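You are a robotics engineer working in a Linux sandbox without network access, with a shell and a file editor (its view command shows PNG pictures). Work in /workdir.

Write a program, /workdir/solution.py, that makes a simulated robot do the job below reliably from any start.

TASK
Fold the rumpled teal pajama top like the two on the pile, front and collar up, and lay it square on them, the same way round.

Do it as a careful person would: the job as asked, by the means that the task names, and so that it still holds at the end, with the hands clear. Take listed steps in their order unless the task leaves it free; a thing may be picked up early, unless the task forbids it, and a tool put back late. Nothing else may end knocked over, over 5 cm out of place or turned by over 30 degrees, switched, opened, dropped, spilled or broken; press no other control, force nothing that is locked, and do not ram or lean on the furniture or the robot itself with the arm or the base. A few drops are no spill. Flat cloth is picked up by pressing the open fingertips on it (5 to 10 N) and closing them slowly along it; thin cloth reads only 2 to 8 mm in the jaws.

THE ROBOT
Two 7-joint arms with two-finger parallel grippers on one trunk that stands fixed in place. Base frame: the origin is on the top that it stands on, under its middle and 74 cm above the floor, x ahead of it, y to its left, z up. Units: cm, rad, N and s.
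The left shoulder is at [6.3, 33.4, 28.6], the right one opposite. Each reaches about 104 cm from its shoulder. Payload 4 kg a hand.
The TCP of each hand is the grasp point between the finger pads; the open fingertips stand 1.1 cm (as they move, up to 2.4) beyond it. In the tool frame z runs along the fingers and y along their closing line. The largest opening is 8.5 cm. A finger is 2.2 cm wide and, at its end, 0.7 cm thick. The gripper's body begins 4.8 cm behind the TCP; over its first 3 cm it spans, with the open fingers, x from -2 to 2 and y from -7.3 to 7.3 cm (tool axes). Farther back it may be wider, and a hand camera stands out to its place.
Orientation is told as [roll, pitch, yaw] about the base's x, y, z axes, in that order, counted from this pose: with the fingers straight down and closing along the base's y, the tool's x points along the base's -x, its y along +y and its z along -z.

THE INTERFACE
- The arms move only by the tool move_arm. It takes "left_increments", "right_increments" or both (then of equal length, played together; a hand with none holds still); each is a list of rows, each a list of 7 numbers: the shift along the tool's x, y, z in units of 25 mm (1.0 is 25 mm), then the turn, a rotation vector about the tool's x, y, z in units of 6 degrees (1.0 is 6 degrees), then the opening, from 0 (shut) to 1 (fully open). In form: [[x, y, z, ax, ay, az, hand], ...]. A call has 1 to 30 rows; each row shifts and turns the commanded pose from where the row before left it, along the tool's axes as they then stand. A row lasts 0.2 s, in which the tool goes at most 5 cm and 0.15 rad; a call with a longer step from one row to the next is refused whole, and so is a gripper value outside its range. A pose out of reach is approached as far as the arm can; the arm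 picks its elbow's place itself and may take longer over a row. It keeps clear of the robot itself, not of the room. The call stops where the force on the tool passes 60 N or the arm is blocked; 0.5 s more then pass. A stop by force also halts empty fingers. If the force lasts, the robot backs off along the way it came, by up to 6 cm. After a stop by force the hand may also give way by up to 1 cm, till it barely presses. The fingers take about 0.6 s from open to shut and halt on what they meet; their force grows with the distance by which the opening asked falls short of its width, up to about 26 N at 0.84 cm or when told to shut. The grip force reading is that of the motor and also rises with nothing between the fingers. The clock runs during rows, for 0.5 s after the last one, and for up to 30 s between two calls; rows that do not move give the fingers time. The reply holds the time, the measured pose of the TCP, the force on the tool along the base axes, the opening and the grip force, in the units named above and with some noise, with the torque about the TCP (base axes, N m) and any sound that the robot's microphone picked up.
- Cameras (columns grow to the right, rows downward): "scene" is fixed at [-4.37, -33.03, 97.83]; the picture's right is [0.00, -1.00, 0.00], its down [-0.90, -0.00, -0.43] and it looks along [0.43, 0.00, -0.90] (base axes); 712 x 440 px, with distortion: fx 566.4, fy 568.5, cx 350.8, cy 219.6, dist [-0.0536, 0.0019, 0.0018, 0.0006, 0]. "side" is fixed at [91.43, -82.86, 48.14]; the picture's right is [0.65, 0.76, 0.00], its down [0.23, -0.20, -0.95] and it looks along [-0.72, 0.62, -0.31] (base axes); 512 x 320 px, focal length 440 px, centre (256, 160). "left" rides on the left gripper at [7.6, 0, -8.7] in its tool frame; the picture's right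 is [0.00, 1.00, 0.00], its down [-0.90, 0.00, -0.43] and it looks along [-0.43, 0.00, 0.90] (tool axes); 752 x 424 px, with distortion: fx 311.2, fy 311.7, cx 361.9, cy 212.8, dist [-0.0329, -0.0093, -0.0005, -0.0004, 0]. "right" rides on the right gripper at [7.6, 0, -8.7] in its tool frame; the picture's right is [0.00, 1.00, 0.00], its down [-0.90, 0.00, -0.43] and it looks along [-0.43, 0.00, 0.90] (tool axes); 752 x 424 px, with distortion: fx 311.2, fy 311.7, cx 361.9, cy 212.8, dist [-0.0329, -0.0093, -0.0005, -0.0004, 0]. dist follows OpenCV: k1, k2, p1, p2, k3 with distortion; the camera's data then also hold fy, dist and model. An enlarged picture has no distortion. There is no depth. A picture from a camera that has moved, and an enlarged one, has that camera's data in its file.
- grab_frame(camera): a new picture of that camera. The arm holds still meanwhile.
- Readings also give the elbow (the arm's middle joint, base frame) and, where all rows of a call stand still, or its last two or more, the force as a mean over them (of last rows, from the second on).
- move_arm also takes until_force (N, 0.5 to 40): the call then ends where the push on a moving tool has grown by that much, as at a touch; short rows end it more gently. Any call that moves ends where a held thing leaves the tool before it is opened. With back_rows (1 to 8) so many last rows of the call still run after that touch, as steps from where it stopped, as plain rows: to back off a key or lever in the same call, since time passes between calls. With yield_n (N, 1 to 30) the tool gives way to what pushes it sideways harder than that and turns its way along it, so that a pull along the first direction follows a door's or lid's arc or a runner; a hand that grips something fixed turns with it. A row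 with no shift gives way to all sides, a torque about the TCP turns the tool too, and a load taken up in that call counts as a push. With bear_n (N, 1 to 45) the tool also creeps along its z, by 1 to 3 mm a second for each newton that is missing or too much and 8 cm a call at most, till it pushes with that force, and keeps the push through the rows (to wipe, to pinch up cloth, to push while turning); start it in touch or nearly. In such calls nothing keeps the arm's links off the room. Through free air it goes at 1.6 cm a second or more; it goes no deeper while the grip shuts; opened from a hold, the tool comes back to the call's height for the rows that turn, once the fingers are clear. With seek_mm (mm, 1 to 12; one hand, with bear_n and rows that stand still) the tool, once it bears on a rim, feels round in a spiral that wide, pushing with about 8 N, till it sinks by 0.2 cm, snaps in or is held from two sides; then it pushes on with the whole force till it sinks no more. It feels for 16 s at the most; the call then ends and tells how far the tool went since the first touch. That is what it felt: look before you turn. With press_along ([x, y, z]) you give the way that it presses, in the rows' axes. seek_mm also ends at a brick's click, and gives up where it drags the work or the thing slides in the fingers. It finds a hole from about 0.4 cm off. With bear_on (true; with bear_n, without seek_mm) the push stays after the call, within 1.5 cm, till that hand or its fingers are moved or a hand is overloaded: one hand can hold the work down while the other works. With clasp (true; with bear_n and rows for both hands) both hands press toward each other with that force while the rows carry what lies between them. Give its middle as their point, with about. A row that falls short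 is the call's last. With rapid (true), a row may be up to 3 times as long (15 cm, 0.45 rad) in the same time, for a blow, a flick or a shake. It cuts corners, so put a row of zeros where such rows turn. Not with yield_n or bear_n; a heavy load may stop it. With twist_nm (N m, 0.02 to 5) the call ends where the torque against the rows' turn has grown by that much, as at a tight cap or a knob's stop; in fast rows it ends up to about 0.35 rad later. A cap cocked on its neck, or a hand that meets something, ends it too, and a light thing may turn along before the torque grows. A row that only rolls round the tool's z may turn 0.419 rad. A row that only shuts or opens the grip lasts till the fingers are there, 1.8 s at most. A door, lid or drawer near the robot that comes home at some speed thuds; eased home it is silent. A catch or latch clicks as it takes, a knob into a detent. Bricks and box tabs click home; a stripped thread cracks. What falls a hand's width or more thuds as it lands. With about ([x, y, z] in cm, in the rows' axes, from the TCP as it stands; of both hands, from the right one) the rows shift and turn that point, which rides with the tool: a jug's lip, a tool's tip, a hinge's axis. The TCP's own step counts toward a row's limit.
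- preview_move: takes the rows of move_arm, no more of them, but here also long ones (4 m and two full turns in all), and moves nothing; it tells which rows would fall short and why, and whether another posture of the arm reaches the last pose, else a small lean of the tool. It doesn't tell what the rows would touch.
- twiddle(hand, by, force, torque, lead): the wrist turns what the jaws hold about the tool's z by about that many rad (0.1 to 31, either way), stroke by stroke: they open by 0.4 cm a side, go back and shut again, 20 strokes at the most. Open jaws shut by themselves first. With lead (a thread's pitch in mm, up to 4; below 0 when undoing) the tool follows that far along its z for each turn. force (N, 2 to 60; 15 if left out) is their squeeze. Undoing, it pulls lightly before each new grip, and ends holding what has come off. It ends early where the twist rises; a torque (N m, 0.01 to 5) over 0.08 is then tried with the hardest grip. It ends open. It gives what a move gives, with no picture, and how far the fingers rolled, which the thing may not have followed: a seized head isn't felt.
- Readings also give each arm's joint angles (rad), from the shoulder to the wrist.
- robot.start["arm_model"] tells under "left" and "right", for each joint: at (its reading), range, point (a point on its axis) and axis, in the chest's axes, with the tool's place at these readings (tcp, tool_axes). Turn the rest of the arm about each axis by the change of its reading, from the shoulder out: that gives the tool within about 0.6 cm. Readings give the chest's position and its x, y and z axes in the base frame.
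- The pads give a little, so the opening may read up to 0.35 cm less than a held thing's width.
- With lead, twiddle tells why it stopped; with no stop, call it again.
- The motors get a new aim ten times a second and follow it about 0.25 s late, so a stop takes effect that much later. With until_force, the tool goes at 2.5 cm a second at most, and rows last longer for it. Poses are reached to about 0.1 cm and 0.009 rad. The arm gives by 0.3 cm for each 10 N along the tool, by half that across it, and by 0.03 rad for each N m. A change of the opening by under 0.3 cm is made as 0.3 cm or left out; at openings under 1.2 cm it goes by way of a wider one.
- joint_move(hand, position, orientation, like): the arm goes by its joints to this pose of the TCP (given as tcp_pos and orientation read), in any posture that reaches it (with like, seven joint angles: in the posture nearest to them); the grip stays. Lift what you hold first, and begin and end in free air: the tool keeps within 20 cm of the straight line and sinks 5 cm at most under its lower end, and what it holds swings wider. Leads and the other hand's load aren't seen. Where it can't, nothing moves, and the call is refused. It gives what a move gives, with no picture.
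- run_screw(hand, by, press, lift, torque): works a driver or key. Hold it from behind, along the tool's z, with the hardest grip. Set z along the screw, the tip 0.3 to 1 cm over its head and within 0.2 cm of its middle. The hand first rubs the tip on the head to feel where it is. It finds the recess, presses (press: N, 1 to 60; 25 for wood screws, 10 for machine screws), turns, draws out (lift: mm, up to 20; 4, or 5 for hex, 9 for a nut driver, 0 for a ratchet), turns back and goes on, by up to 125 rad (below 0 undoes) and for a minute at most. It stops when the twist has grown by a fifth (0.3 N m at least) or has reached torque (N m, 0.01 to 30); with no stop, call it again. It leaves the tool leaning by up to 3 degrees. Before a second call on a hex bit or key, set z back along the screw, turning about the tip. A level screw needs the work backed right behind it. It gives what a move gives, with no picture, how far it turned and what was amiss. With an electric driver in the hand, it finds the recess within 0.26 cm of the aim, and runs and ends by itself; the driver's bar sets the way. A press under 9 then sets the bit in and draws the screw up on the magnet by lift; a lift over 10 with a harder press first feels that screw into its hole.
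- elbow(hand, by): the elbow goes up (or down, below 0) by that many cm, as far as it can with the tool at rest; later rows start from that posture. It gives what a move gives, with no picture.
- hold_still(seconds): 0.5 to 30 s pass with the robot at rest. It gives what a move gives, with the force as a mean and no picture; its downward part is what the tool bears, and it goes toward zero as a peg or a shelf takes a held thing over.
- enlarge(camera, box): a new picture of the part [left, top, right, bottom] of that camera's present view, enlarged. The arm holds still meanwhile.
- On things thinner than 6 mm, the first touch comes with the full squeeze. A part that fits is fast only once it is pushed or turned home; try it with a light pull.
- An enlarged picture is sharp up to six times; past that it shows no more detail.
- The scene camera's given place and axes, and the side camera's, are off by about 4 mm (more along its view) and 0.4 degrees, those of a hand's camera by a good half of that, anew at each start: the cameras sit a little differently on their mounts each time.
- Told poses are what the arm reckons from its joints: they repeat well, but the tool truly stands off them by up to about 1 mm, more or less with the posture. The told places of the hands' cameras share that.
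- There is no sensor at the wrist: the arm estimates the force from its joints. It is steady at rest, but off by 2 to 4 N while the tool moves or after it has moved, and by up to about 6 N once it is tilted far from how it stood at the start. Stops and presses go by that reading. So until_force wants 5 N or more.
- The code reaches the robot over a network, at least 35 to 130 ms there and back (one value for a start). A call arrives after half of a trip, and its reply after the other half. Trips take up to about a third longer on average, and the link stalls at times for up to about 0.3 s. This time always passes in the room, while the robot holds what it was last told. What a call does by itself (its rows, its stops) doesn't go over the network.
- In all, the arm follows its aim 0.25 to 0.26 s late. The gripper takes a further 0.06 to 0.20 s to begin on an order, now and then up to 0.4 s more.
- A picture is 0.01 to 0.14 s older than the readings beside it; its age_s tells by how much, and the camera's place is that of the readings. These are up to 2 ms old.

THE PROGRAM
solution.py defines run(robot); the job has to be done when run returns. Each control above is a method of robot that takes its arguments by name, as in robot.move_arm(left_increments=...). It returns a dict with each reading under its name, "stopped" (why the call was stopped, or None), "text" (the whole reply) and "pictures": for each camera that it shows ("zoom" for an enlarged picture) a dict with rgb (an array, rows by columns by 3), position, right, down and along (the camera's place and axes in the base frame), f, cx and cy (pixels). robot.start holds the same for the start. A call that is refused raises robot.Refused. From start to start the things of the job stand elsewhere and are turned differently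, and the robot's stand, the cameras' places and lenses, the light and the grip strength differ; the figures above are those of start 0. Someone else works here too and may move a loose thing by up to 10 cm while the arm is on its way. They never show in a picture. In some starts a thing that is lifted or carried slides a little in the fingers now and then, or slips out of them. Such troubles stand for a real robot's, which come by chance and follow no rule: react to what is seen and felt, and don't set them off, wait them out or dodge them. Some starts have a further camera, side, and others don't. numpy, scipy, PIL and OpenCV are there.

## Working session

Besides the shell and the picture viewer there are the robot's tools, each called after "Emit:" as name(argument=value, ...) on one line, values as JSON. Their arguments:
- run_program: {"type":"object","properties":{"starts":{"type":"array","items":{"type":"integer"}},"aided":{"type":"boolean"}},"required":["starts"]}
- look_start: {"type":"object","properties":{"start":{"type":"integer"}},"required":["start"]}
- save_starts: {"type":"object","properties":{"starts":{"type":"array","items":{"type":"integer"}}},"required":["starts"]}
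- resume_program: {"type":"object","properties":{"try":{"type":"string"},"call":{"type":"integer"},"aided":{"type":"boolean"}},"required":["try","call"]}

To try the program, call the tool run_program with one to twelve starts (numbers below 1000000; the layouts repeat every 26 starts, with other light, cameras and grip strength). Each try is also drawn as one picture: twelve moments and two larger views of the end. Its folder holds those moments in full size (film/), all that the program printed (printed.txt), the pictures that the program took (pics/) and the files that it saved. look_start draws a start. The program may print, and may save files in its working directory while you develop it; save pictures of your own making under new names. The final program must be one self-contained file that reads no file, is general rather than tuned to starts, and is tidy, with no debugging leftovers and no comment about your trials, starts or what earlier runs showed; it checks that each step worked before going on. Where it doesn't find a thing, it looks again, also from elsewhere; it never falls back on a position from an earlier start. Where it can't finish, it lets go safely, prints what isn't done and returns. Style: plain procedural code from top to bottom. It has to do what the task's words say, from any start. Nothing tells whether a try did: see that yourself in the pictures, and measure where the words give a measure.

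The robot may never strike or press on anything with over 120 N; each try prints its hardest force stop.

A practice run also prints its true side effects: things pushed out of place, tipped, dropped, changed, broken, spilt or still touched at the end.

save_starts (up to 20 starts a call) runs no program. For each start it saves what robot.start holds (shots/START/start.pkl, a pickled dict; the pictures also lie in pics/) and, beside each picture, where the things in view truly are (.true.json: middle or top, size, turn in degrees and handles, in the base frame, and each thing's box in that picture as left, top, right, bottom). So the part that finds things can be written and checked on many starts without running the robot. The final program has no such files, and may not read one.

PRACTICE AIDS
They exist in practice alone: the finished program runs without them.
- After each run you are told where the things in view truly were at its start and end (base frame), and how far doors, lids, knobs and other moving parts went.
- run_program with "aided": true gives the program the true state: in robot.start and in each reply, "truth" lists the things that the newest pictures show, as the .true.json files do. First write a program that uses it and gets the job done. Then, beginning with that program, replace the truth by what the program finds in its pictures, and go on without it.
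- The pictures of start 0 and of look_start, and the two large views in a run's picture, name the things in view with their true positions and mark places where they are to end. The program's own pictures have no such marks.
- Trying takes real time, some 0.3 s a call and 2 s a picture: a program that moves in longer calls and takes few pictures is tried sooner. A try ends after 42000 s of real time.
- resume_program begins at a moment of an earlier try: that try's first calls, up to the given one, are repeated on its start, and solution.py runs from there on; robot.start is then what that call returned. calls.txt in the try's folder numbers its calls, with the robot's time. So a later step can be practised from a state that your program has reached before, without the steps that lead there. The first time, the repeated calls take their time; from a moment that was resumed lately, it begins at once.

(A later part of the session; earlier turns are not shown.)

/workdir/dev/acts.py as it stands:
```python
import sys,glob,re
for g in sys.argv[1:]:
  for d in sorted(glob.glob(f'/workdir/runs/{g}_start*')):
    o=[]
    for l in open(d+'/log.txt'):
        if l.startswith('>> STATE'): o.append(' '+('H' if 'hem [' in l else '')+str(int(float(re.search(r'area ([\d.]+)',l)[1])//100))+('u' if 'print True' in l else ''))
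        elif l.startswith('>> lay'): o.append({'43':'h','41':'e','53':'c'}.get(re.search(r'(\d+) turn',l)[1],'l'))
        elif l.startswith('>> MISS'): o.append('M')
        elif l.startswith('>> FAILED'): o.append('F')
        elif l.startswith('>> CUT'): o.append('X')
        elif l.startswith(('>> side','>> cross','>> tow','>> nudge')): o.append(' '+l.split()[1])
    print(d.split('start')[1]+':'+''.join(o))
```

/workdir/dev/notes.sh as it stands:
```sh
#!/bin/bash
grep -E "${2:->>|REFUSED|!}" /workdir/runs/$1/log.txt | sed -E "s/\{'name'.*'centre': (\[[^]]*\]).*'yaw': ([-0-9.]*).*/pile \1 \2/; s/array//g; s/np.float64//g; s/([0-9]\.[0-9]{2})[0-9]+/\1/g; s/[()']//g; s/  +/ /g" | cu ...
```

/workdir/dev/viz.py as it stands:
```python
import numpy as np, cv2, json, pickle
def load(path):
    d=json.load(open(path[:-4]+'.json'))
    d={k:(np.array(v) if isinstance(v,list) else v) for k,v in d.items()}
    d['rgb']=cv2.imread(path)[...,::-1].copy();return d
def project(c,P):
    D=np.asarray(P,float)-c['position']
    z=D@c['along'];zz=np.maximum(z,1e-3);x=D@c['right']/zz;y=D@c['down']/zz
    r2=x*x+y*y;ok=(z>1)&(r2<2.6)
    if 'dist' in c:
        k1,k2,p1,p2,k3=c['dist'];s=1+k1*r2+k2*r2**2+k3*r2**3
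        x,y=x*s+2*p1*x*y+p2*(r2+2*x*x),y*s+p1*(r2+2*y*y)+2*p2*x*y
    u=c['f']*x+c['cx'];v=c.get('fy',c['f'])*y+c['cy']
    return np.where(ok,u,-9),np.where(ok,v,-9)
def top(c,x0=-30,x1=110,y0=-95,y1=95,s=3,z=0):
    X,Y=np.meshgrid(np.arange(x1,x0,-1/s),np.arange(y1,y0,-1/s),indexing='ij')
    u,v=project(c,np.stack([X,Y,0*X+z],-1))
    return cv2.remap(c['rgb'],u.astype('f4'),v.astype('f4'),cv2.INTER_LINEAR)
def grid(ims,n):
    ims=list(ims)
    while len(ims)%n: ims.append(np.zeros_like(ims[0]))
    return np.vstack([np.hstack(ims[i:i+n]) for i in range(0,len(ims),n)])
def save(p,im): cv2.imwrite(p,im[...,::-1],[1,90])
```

View /tmp/b.jpg

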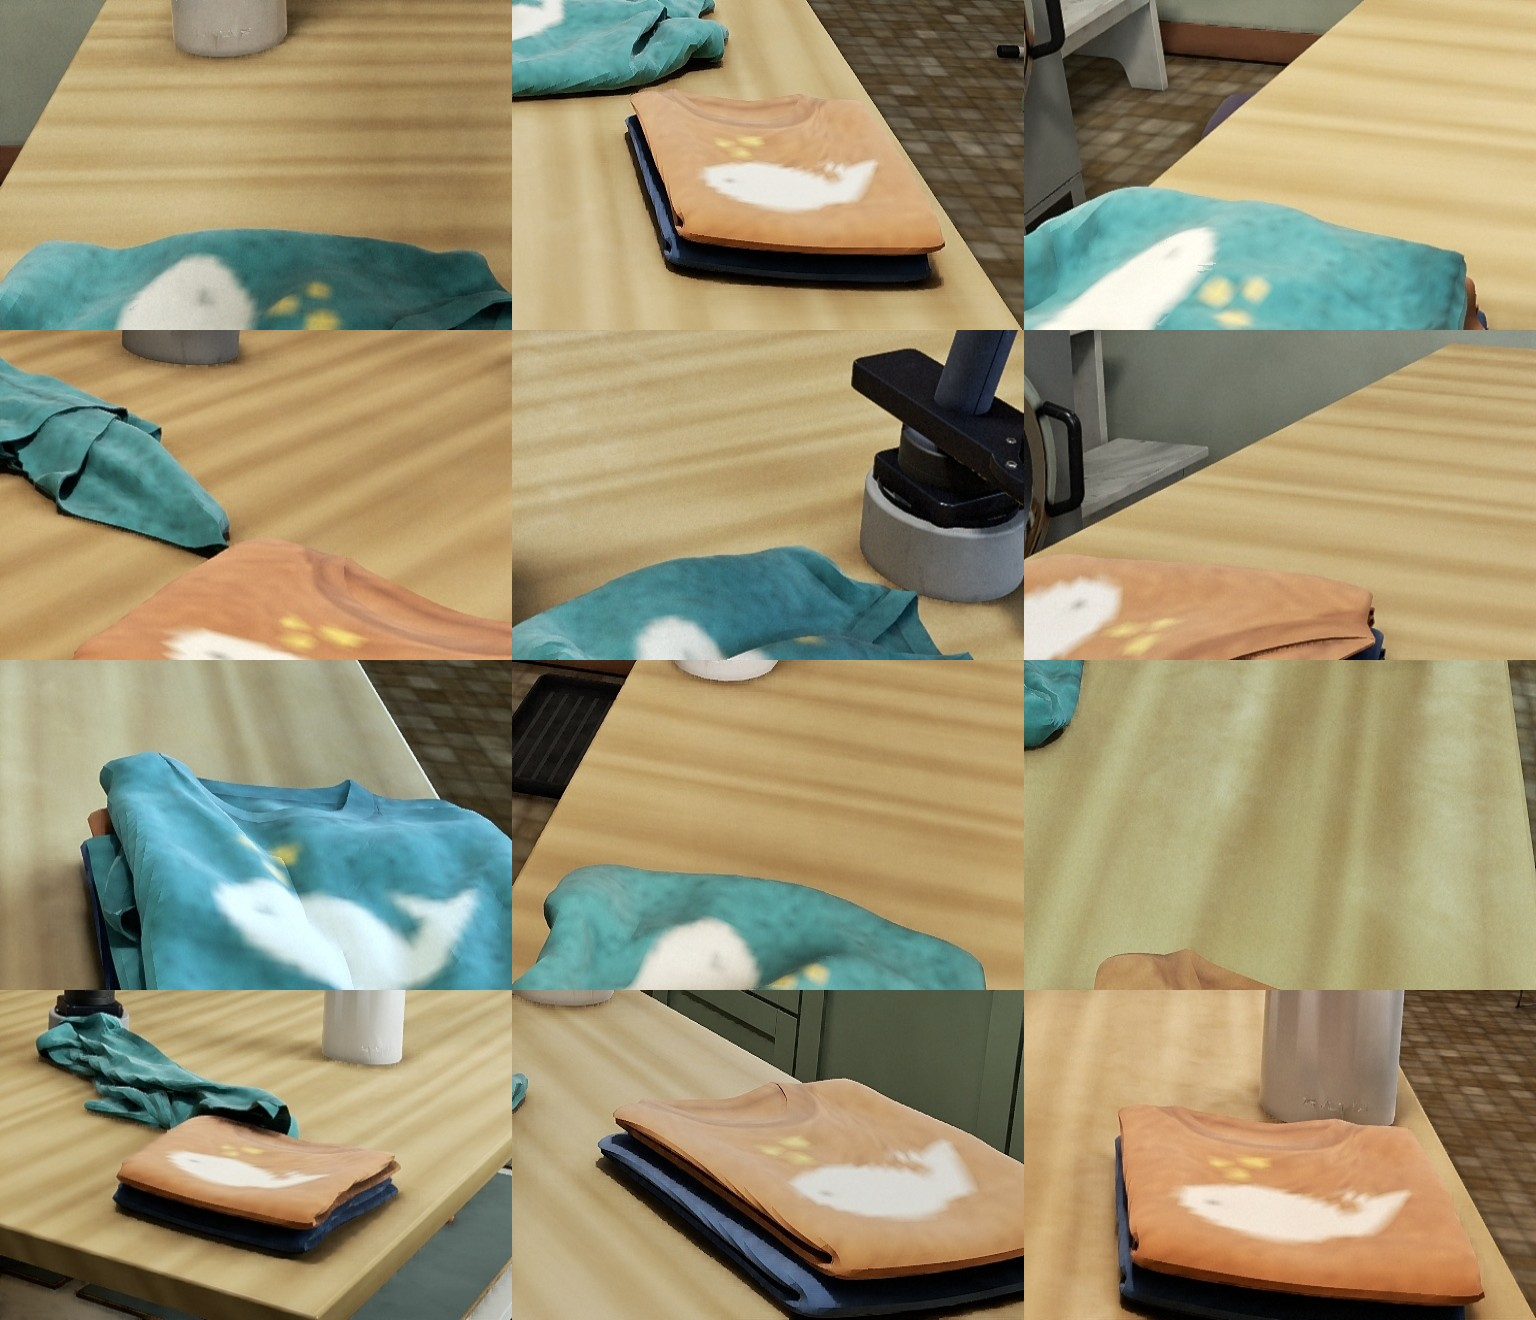

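View /tmp/a.jpg

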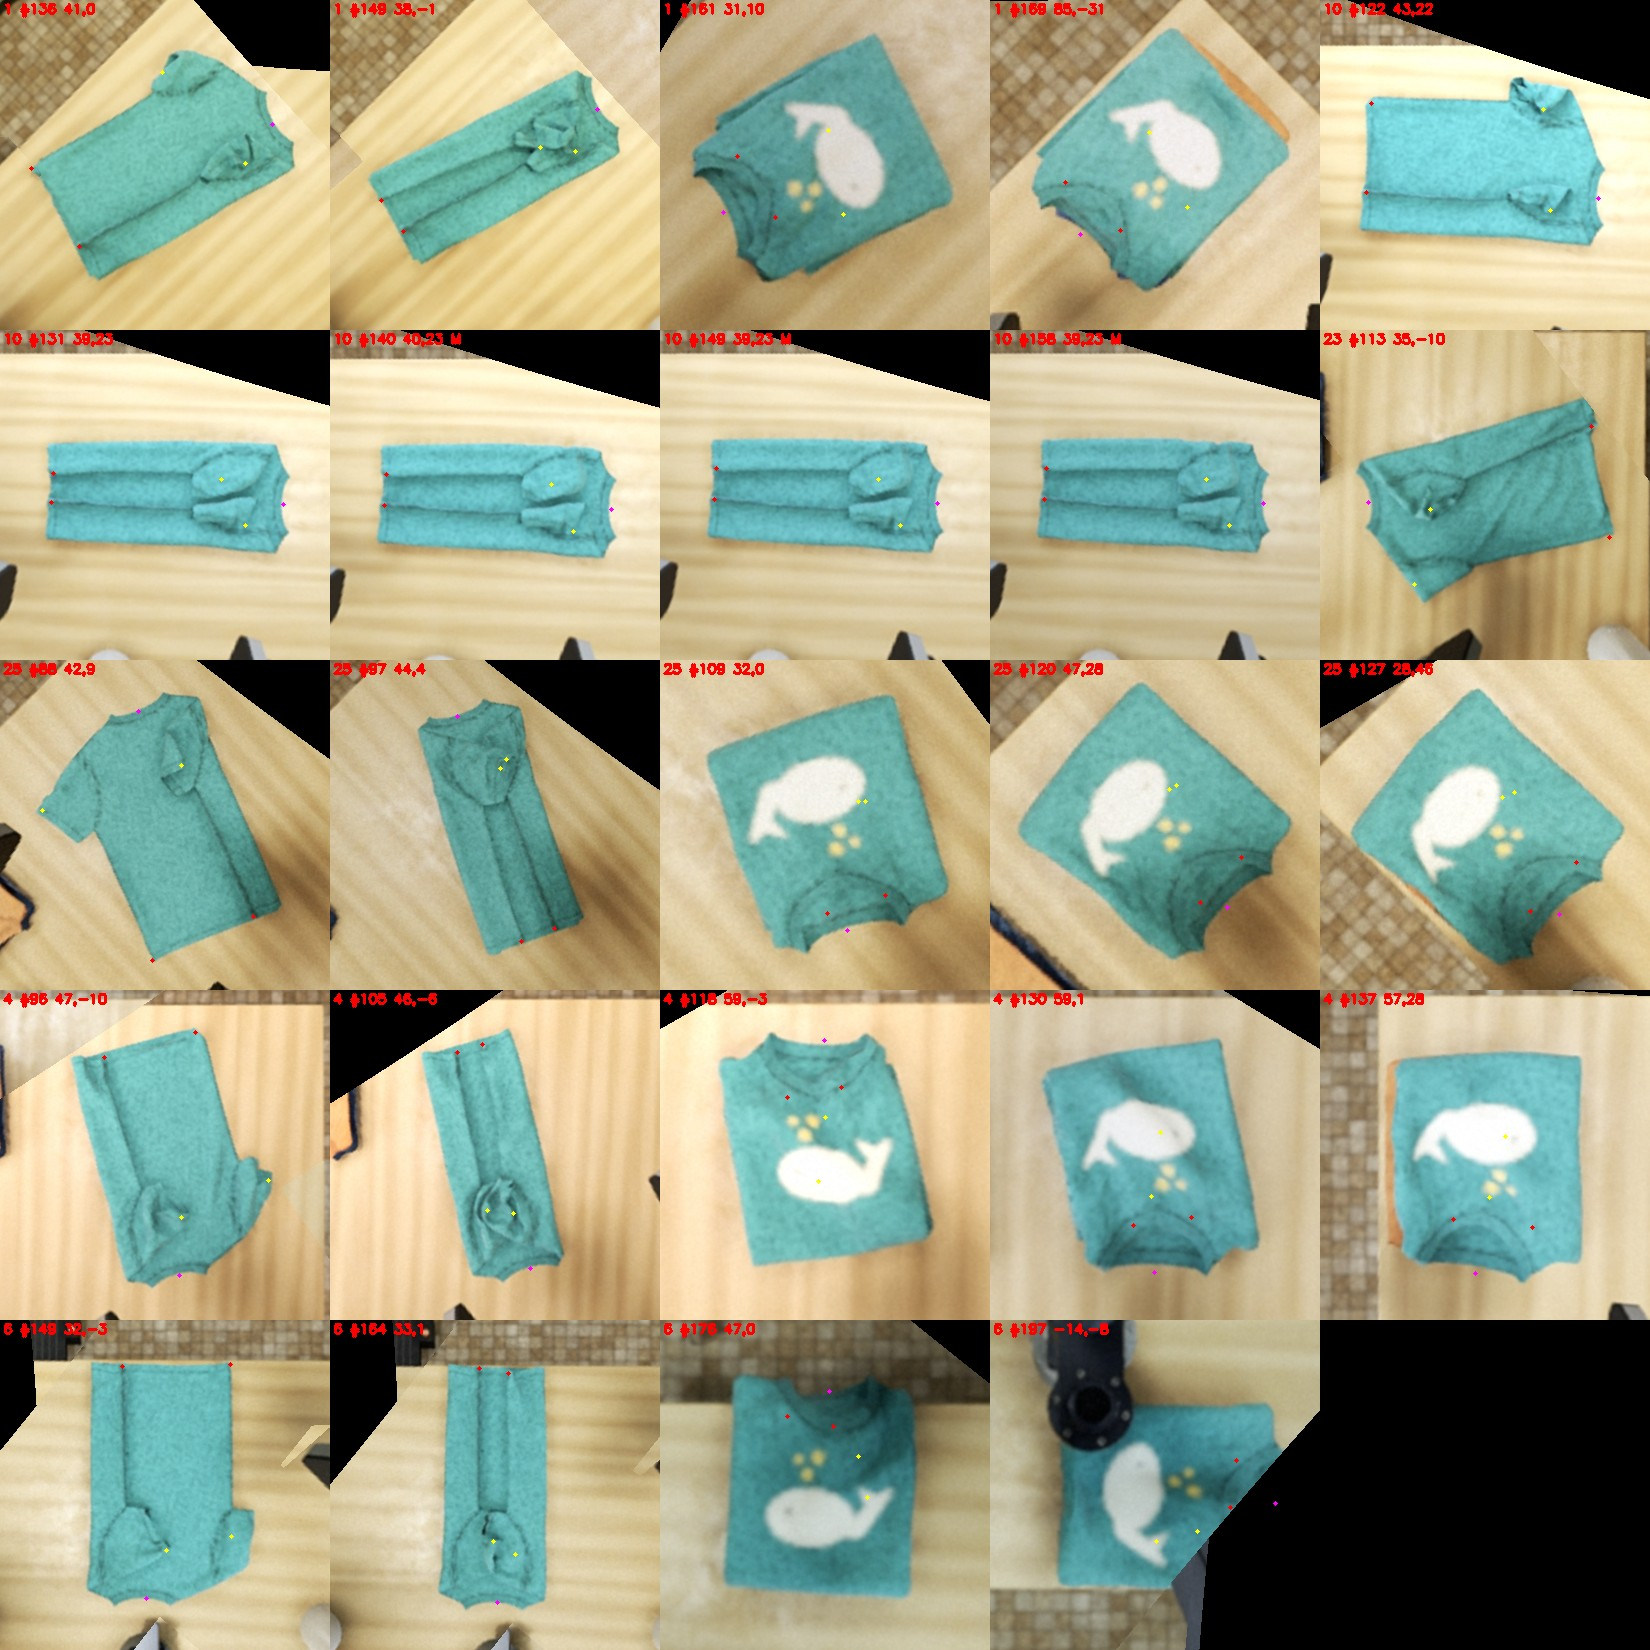

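```bash
cd /workdir/dev; python3 seq.py 6 300 30 '023_52:FOLDED|STACK' '023_55:FOLDED|STACK' '023_58:FOLDED|STACK' '023_64:FOLDED|STACK' '023_68:FOLDED|STACK' '023_69:FOLDED|STACK' '023_75:FOLDED|STACK'; for s in 52 55 58 64 68 69 75; do echo == $s; ./notes.sh 023_start$s '>> (side|cross|STACK)'; grep pic ../runs/023_start$s/log.txt | tail -5 | sed -E 's/.*(open.*)/\1/' | tr '\n' ' '; done;  for s in 1 25 4 6; do echo == $s; ./notes.sh 021_start$s '>> (side|cross|STACK)'; grep pic ../runs/021_start$s/log.txt | tail -5 | sed -E 's/.*(open.*)/\1/' | tr '\n' ' '; done
```

```text
== 52
>> side 1 14.0 2.2 16.1 29.5 0.0
>> side -1 13.2 2.2 17.4 29.6 2.4
>> cross 0
>> STACK mid [40.78 40.07] 1.2 [ 40.96 40.61 438.58] [19.43 24.47] out 0.32 on pile [-15.21 67.19] -12.83 pile [57.7, -26.4, 3.1] 1.0
>> STACK mid [57.88 2.3 ] 1.2 [ 57.86 2.87 450.71] [18.88 23.96] out 0.67 on pile [ 0.8 29.02] -0.88 pile [57.7, -26.4, 3.1] 1.0
>> STACK mid [ 57.56 -27.12] 5.4 [ 57.64 -26.75 448.33] [18.31 24.37] out 0.28 on pile [-0.24 -0.58] -3.26 pile [57.7, -26.5, 3.1] 1.0
open 0.3 top 4.0 open 0.3 top 4.0 open 0.29 top 8.6 open 0.29 top 8.6 open 0.29 top 8.6 == 55
>> side 1 13.9 2.2 20.01 32.88 -24.63
>> side -1 13.0 2.2 18.81 28.79 -18.0
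>> cross 0
>> STACK mid [47.3 0.33] 1.2 [ 47.74 0.92 406.74] [19.42 24.11] out 0.4 on pile [ 3.45 47.62] -90.4 pile [80.7, -34.4, 3.1] 46.0
>> STACK mid [ 59.03 -13.85] 1.2 [ 58.56 -13.56 496.16] [19.16 23.67] out 0.98 on pile [-0.05 29.87] -0.52 pile [80.7, -34.4, 3.1] 46.0
>> STACK mid [ 81.59 -34.27] 5.4 [ 81.39 -34.05 490.96] [18.94 23.97] out 0.49 on pile [ 0.7 -0.8] -5.72 pile [80.7, -34.4, 3.1] 46.0
open 0.3 top 4.3 open 0.3 top 4.3 open 0.3 top 10.1 open 0.3 top 10.1 open 0.3 top 10.1 == 58
>> side 1 13.6 2.2 17.4 29.4 2.4
>> side -1 13.1 2.2 18.36 30.03 13.2
>> cross 0
>> STACK mid [ 34.21 -31.5 ] 1.2 [ 34.39 -32.03 295.8 ] [20.89 24.77] out 1.1 on pile [-46.74 53.32] 25.36 pile [-12.7, 21.4, 3.1] -179.0
>> STACK mid [-15.01 -8.73] 1.2 [-14.29 -8.55 261.52] [20.68 23.37] out 0.7 on pile [ 1.8 29.46] -9.0 pile [-12.7, 21.4, 3.1] -179.0
>> STACK mid [-13.14 22.22] 5.4 [-13.16 21.97 271.48] [19.52 23.6 ] out 0.33 on pile [ 0.39 -1.05] 0.96 pile [-12.7, 21.4, 3.1] -179.0
open 0.31 top 4.5 open 0.31 top 4.5 open 0.31 top 10.0 open 0.31 top 10.0 open 0.31 top 10.0 == 64
>> side 1 13.7 2.2 16.7 29.54 -0.0
>> side -1 13.1 2.2 17.5 29.36 -3.6
>> cross 0
>> STACK mid [29.52 2.08] 1.2 [ 28.97 2.2 158.7 ] [18.81 23.49] out 0.5 on pile [-24.79 28.33] -23.31 pile [56.4, 27.7, 3.1] 91.0
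>> STACK mid [29.81 26.6 ] 1.2 [ 29.34 26.56 181.58] [18.84 23.65] out 0.28 on pile [-0.36 27.15] -0.77 pile [56.4, 27.7, 3.1] 91.0
>> STACK mid [57.04 28.43] 5.4 [ 56.7 28.48 179.95] [17.7 23.67] out 0.67 on pile [ 0.43 -0.26] -2.39 pile [56.4, 27.7, 3.1] 91.0
open 0.3 top 3.8 open 0.3 top 3.8 open 0.29 top 7.8 open 0.29 top 7.8 open 0.29 top 7.8 == 68
>> side 1 13.5 2.2 16.1 31.79 -0.0
>> side -1 13.3 2.2 16.1 31.52 0.0
>> cross 0
>> STACK mid [39.02 29.67] 1.2 [ 39.3 30.23 423.48] [18.06 23.99] out 0.39 on pile [-12.11 51.47] -27.7 pile [52.7, -21.4, 3.1] 1.0
>> STACK mid [53.02 7.54] 1.2 [ 53.02 7.85 449.63] [17.48 23.62] out 0.43 on pile [ 1.04 28.83] -1.34 pile [52.7, -21.4, 3.1] 1.0
>> STACK mid [ 52.12 -22.43] 5.4 [ 52.17 -22.25 448.73] [17.29 23.5 ] out 0.72 on pile [-0.32 -1.25] -2.24 pile [52.7, -21.4, 3.1] 1.0
open 0.28 top 4.8 open 0.28 top 4.8 open 0.28 top 9.0 open 0.28 top 9.0 open 0.28 top 9.0 == 69
>> side 1 13.5 2.2 17.61 30.56 -4.8
>> side -1 13.1 2.2 17.3 29.55 1.2
>> cross 0
>> STACK mid [49.41 -0.83] 1.2 [ 49.46 -1.57 313.39] [20.9 23.32] out 2.76 on pile [-52.52 49.43] 86.51 pile [45.0, 70.1, 3.1] 136.0
open 0.35 top 4.9 open 0.32 top 6.1 open 0.5 top 3.3 open 0.65 top 3.0 open 0.65 top 3.0 == 75
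>> side 1 13.3 2.2 18.01 29.74 -5.95
>> side -1 11.2 2.2 17.81 29.66 4.02
>> cross 4
>> cross 4
>> STACK mid [ 29.35 -16.73] 1.2 [ 29. -17.14 227.73] [19.48 21.93] out 0.9 on pile [-45.19 17.92] 46.84 pile [46.4, 27.7, 3.1] 91.0
>> STACK mid [47.47 2.86] 1.2 [ 46.97 2.77 184.65] [19.73 21.51] out 0.99 on pile [-25.57 -0.23] 3.62 pile [46.4, 27.7, 3.1] 91.0
>> STACK mid [45.38 26.61] 5.4 [ 45.04 26.5 175.54] [20.22 21.04] out 1.99 on pile [-1.8 1.27] -5.49 pile [46.3, 28.3, 3.1] 91.0
open 0.44 top 4.0 open 0.56 top 3.3 open 0.56 top 3.3 open 0.38 top 3.7 open 0.38 top 3.7 == 1
>> side 1 13.9 2.2 17.1 29.0 0.0
>> side -1 13.0 2.2 17.66 29.92 13.52
>> STACK mid [31.35 10.28] 1.5 [ 31.33 10.46 116.58] [18.07 21.36] misfit 0.28 out 0.98 on pile [-6.09 66.8 ] -20.23 pile [84.2, -30.9, 3.1] 46.0
>> STACK mid [ 85.44 -31.16] 5.7 [ 85.46 -31.2 134.49] [17.78 20.57] misfit 0.21 out 1.07 on pile [ 0.57 -1.18] -2.33 pile [86.1, -32.5, 3.1] 46.0
open 0.52 top 4.1 open 0.52 top 4.1 open 0.28 top 3.6 open 0.28 top 3.6 open 0.27 top 7.7 == 25
>> side 1 13.7 2.2 17.1 29.0 0.0
>> side -1 13.2 2.2 21.89 31.26 33.99
>> STACK mid [32.34 -0.39] 1.5 [ 32.26 -0.42 198.05] [19.2 21.19] misfit 0.19 out 1.09 on pile [-35.06 29.91] -28.26 pile [27.3, 45.3, 3.1] 136.0
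>> STACK mid [47.3 27.97] 1.5 [ 47.27 27.97 229.46] [18.87 21.38] misfit 0.19 out 1.11 on pile [-26.36 -1.11] 3.44 pile [27.3, 45.3, 3.1] 136.0
>> STACK mid [27.68 45.77] 5.7 [ 27.65 45.79 228.54] [18.98 21.18] misfit 0.19 out 1.04 on pile [ 0.14 -0.3 ] 2.53 pile [26.1, 46.2, 3.1] 140.0
open 0.28 top 4.0 open 0.28 top 4.0 open 0.27 top 3.8 open 0.27 top 3.8 open 0.28 top 8.2 == 4
>> side 1 13.6 2.2 17.82 32.29 -7.24
>> side -1 13.3 2.2 19.36 29.52 13.06
>> STACK mid [59.44 -2.67] 1.5 [ 59.53 -2.78 369.91] [17.88 21.03] misfit 0.30 out 1.72 on pile [-30.91 -2.03] -171.5 pile [56.4, 27.7, 3.1] 91.0
>> STACK mid [58.87 1.24] 1.5 [ 58.94 1.34 190.71] [17.94 21.15] misfit 0.26 out 1.88 on pile [-26.79 -1.6 ] 9.39 pile [56.4, 27.7, 3.1] 91.0
>> STACK mid [56.52 27.6 ] 5.7 [ 56.55 27.69 180.28] [18.38 21.02] misfit 0.25 out 1.39 on pile [-0.38 0.18] -1.03 pile [56.2, 29.4, 3.1] 92.0
open 0.28 top 5.0 open 0.28 top 5.0 open 0.27 top 4.5 open 0.27 top 4.5 open 0.27 top 8.8 == 6
>> side 1 13.4 2.2 19.29 29.65 -16.43
>> side -1 13.0 2.2 17.8 29.0 -0.0
>> STACK mid [46.59 0.46] 1.5 [ 46.6 0.42 356.85] [18.43 20.85] misfit 0.22 out 0.9 on pile [-58.93 21.11] 85.94 pile [-12.7, 21.4, 3.1] -179.0
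>> STACK mid [-13.7 -7.55] 1.5 [-14.95 -5.31 267.59] [18.59 13.5 ] misfit 0.66 out 8.08 on pile [ 2.42 25.86] -2.87 pile [-12.7, 21.4, 3.1] -179.0
open 0.27 top 3.6 open 0.27 top 3.6 open 0.27 top 3.6 open 0.27 top 3.6 open 0.27 top 3.6 
```

View /tmp/a.jpg

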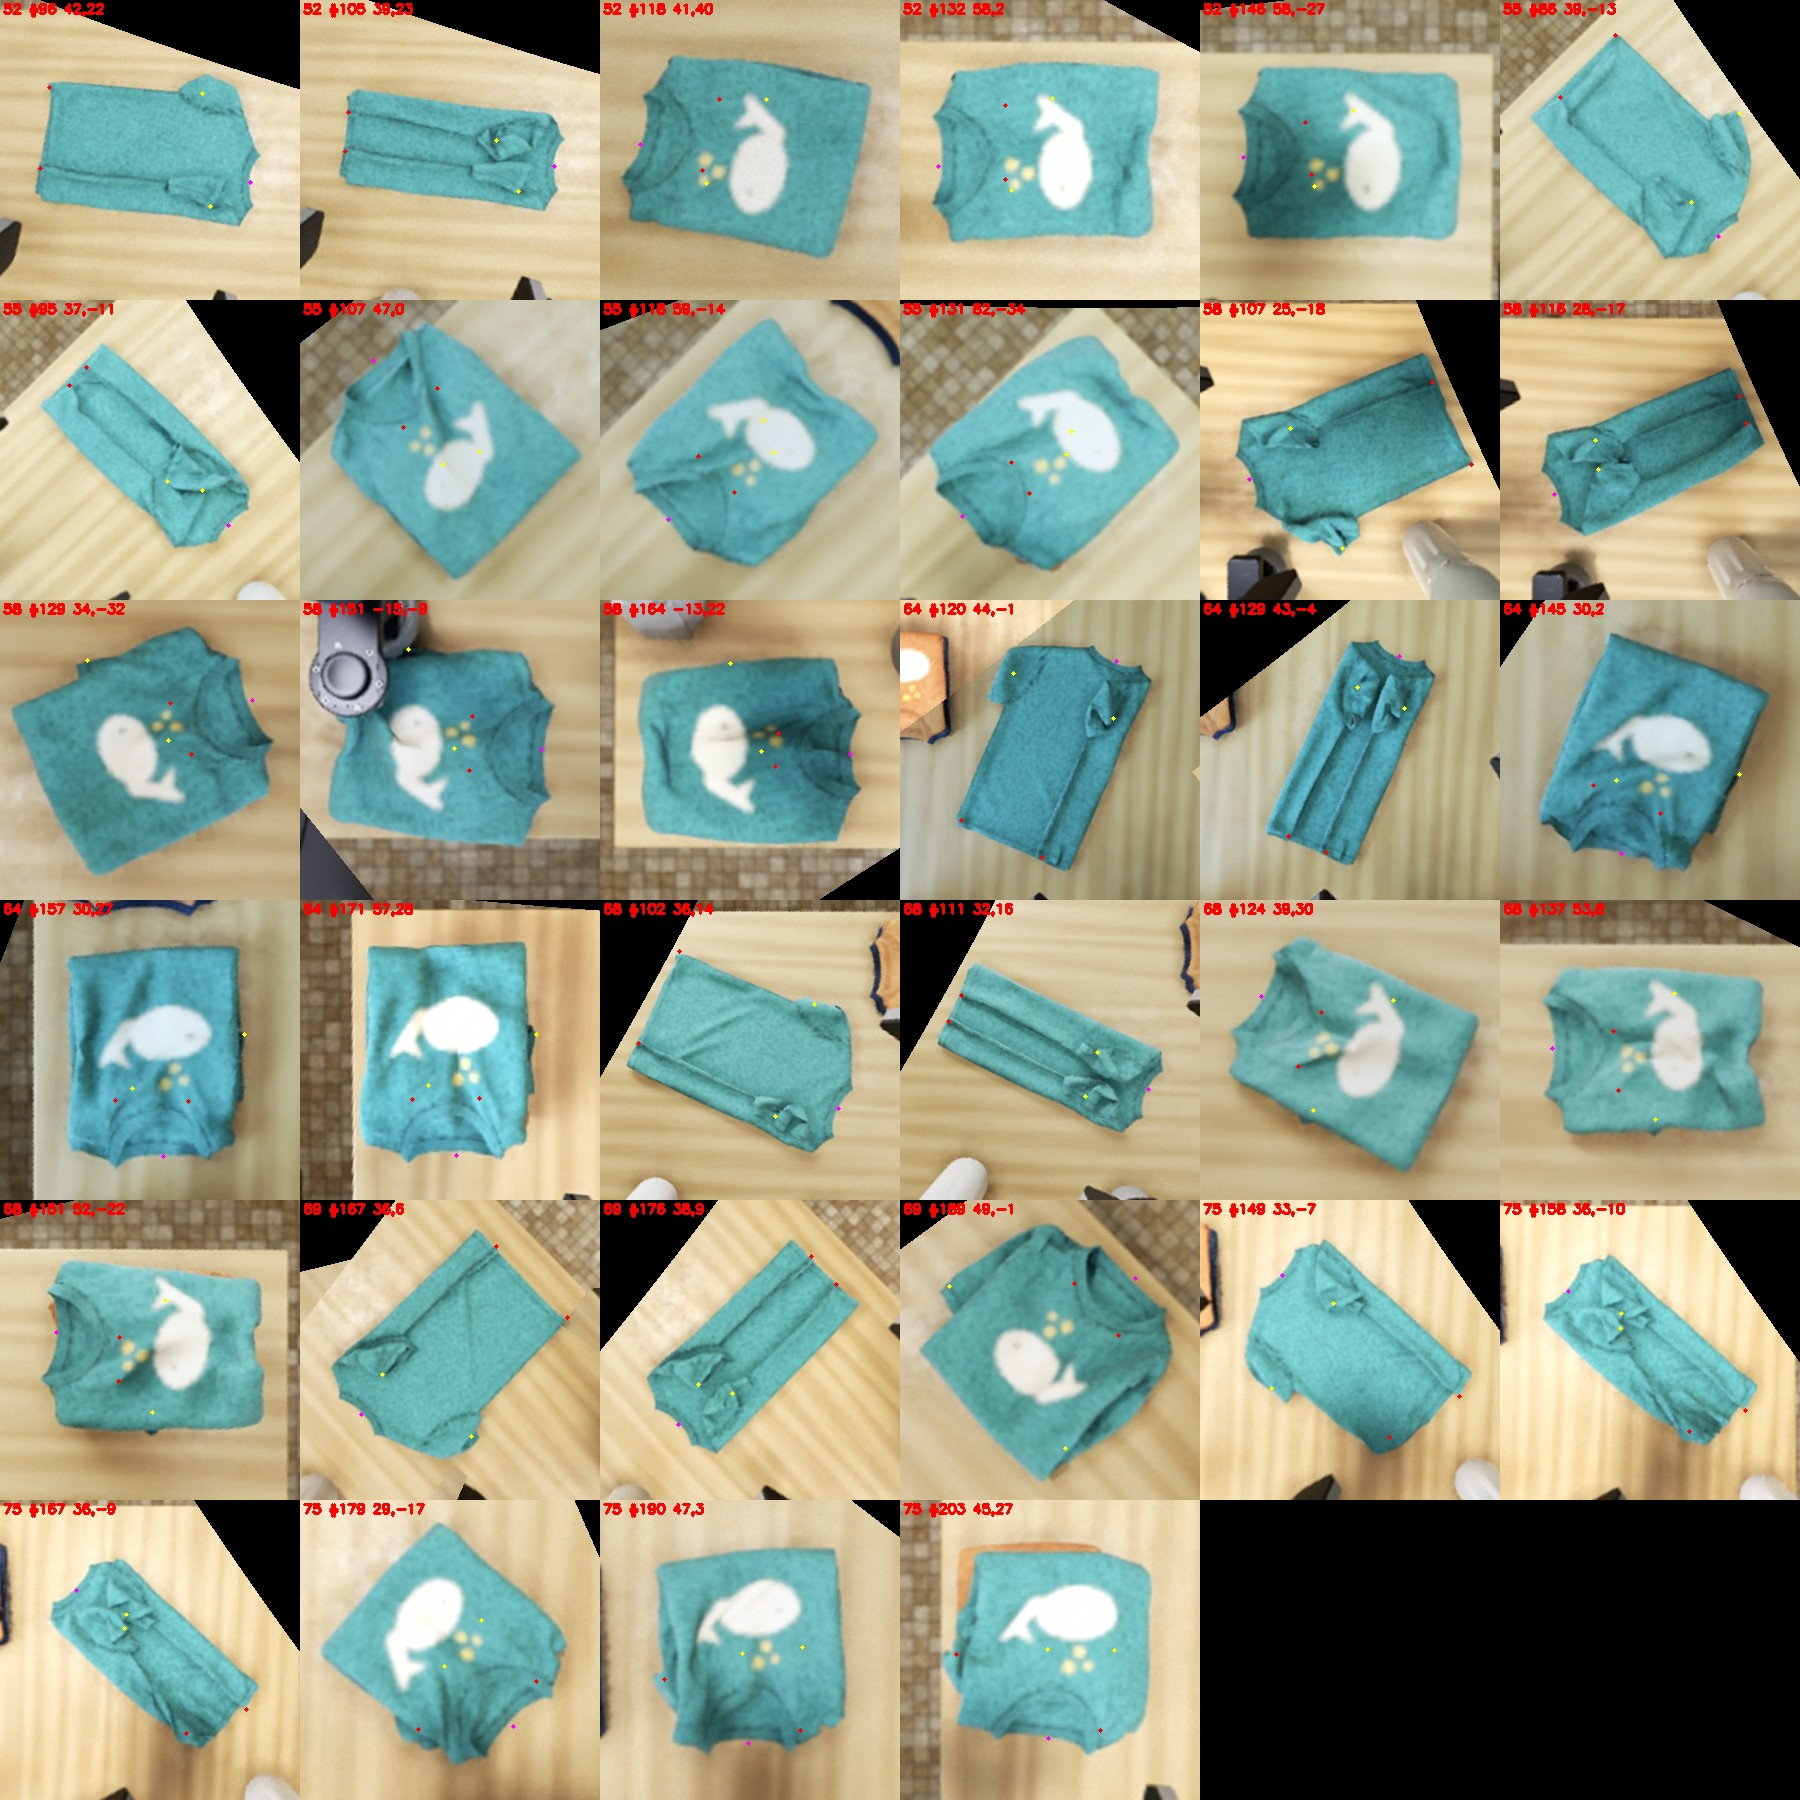

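```bash
cd /workdir/dev; python3 seq.py 7 260 34 '023_52:STATE' '023_55:STATE' '023_58:STATE' '023_64:STATE' '023_68:STATE' '023_69:STATE'; python3 acts.py 023; python3 -c "
import pickle,glob
print(pickle.load(open(sorted(glob.glob('/workdir/runs/023_start52/p*.pkl'))[-1],'rb'))[1])"
```

```text
52: 3c 4c 5e 9e H10h H13 side side cross tow tow
54: 3c 4c 5eF 5eX 4c 5eX 5c 6eX 3cF 3cF 3c 6eX 3c 5
55: 3c 5c 6e H11uh H13 side side cross tow tow
57: 3cX 3c 4c 5eX 4c 4eX 4c 5e 9eX 4c 5eX 4c 5eX 4
58: 3c 3c 3c 5e 9e H10h H13 side side cross towX tow
59: 3c 5e H7uh H9h 8e H10h H14uhX H13h H14e H11h H13uhX H13 side 10e 8e 6
64: 3c 5e 7e H7uhMF 7c 5e H10h H14 side side cross tow tow
68: 3c 4c 3c 5e 9e H10h H13 side side cross tow tow
69: 3c 6e 8e 10e 8c 6e 9e H10h H13uh H13h H13 side side cross 5c 4c 7e 9
71: 3cX 5e 7c 5cX 5e H6ueMF H6ue 5c 5e 8e 8eX 4cMF 4eMF 4
75: 3c H6uh 7e 9e 7e H7hMF 6c 5e H7uh H13h H13 side side crossMF cross tow tow 5c 6e 7e 4
76: 3c 5c 5eX 3c 4c 7e 7c H6ue 5cX 5c 5c 5eX 4cMF 4
{'name': 'teal pajama top', 'centre': [57.3, -28.2, 5.5], 'corners': [[48.4, -38.2, 5.1], [65.5, -38.6, 5.1], [66.2, -16.7, 4.9], [48.2, -15.9, 5.0]], 'top_z': 8.6, 'own_corners': [[55.3, -22.8, 4.9], [61.0, -22.1, 4.9], [62.3, -27.4, 5.0], [54.0, -23.1, 5.0]], 'lies_open': 0.29, 'neck': [57.2, -15.3, 4.3]}
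```

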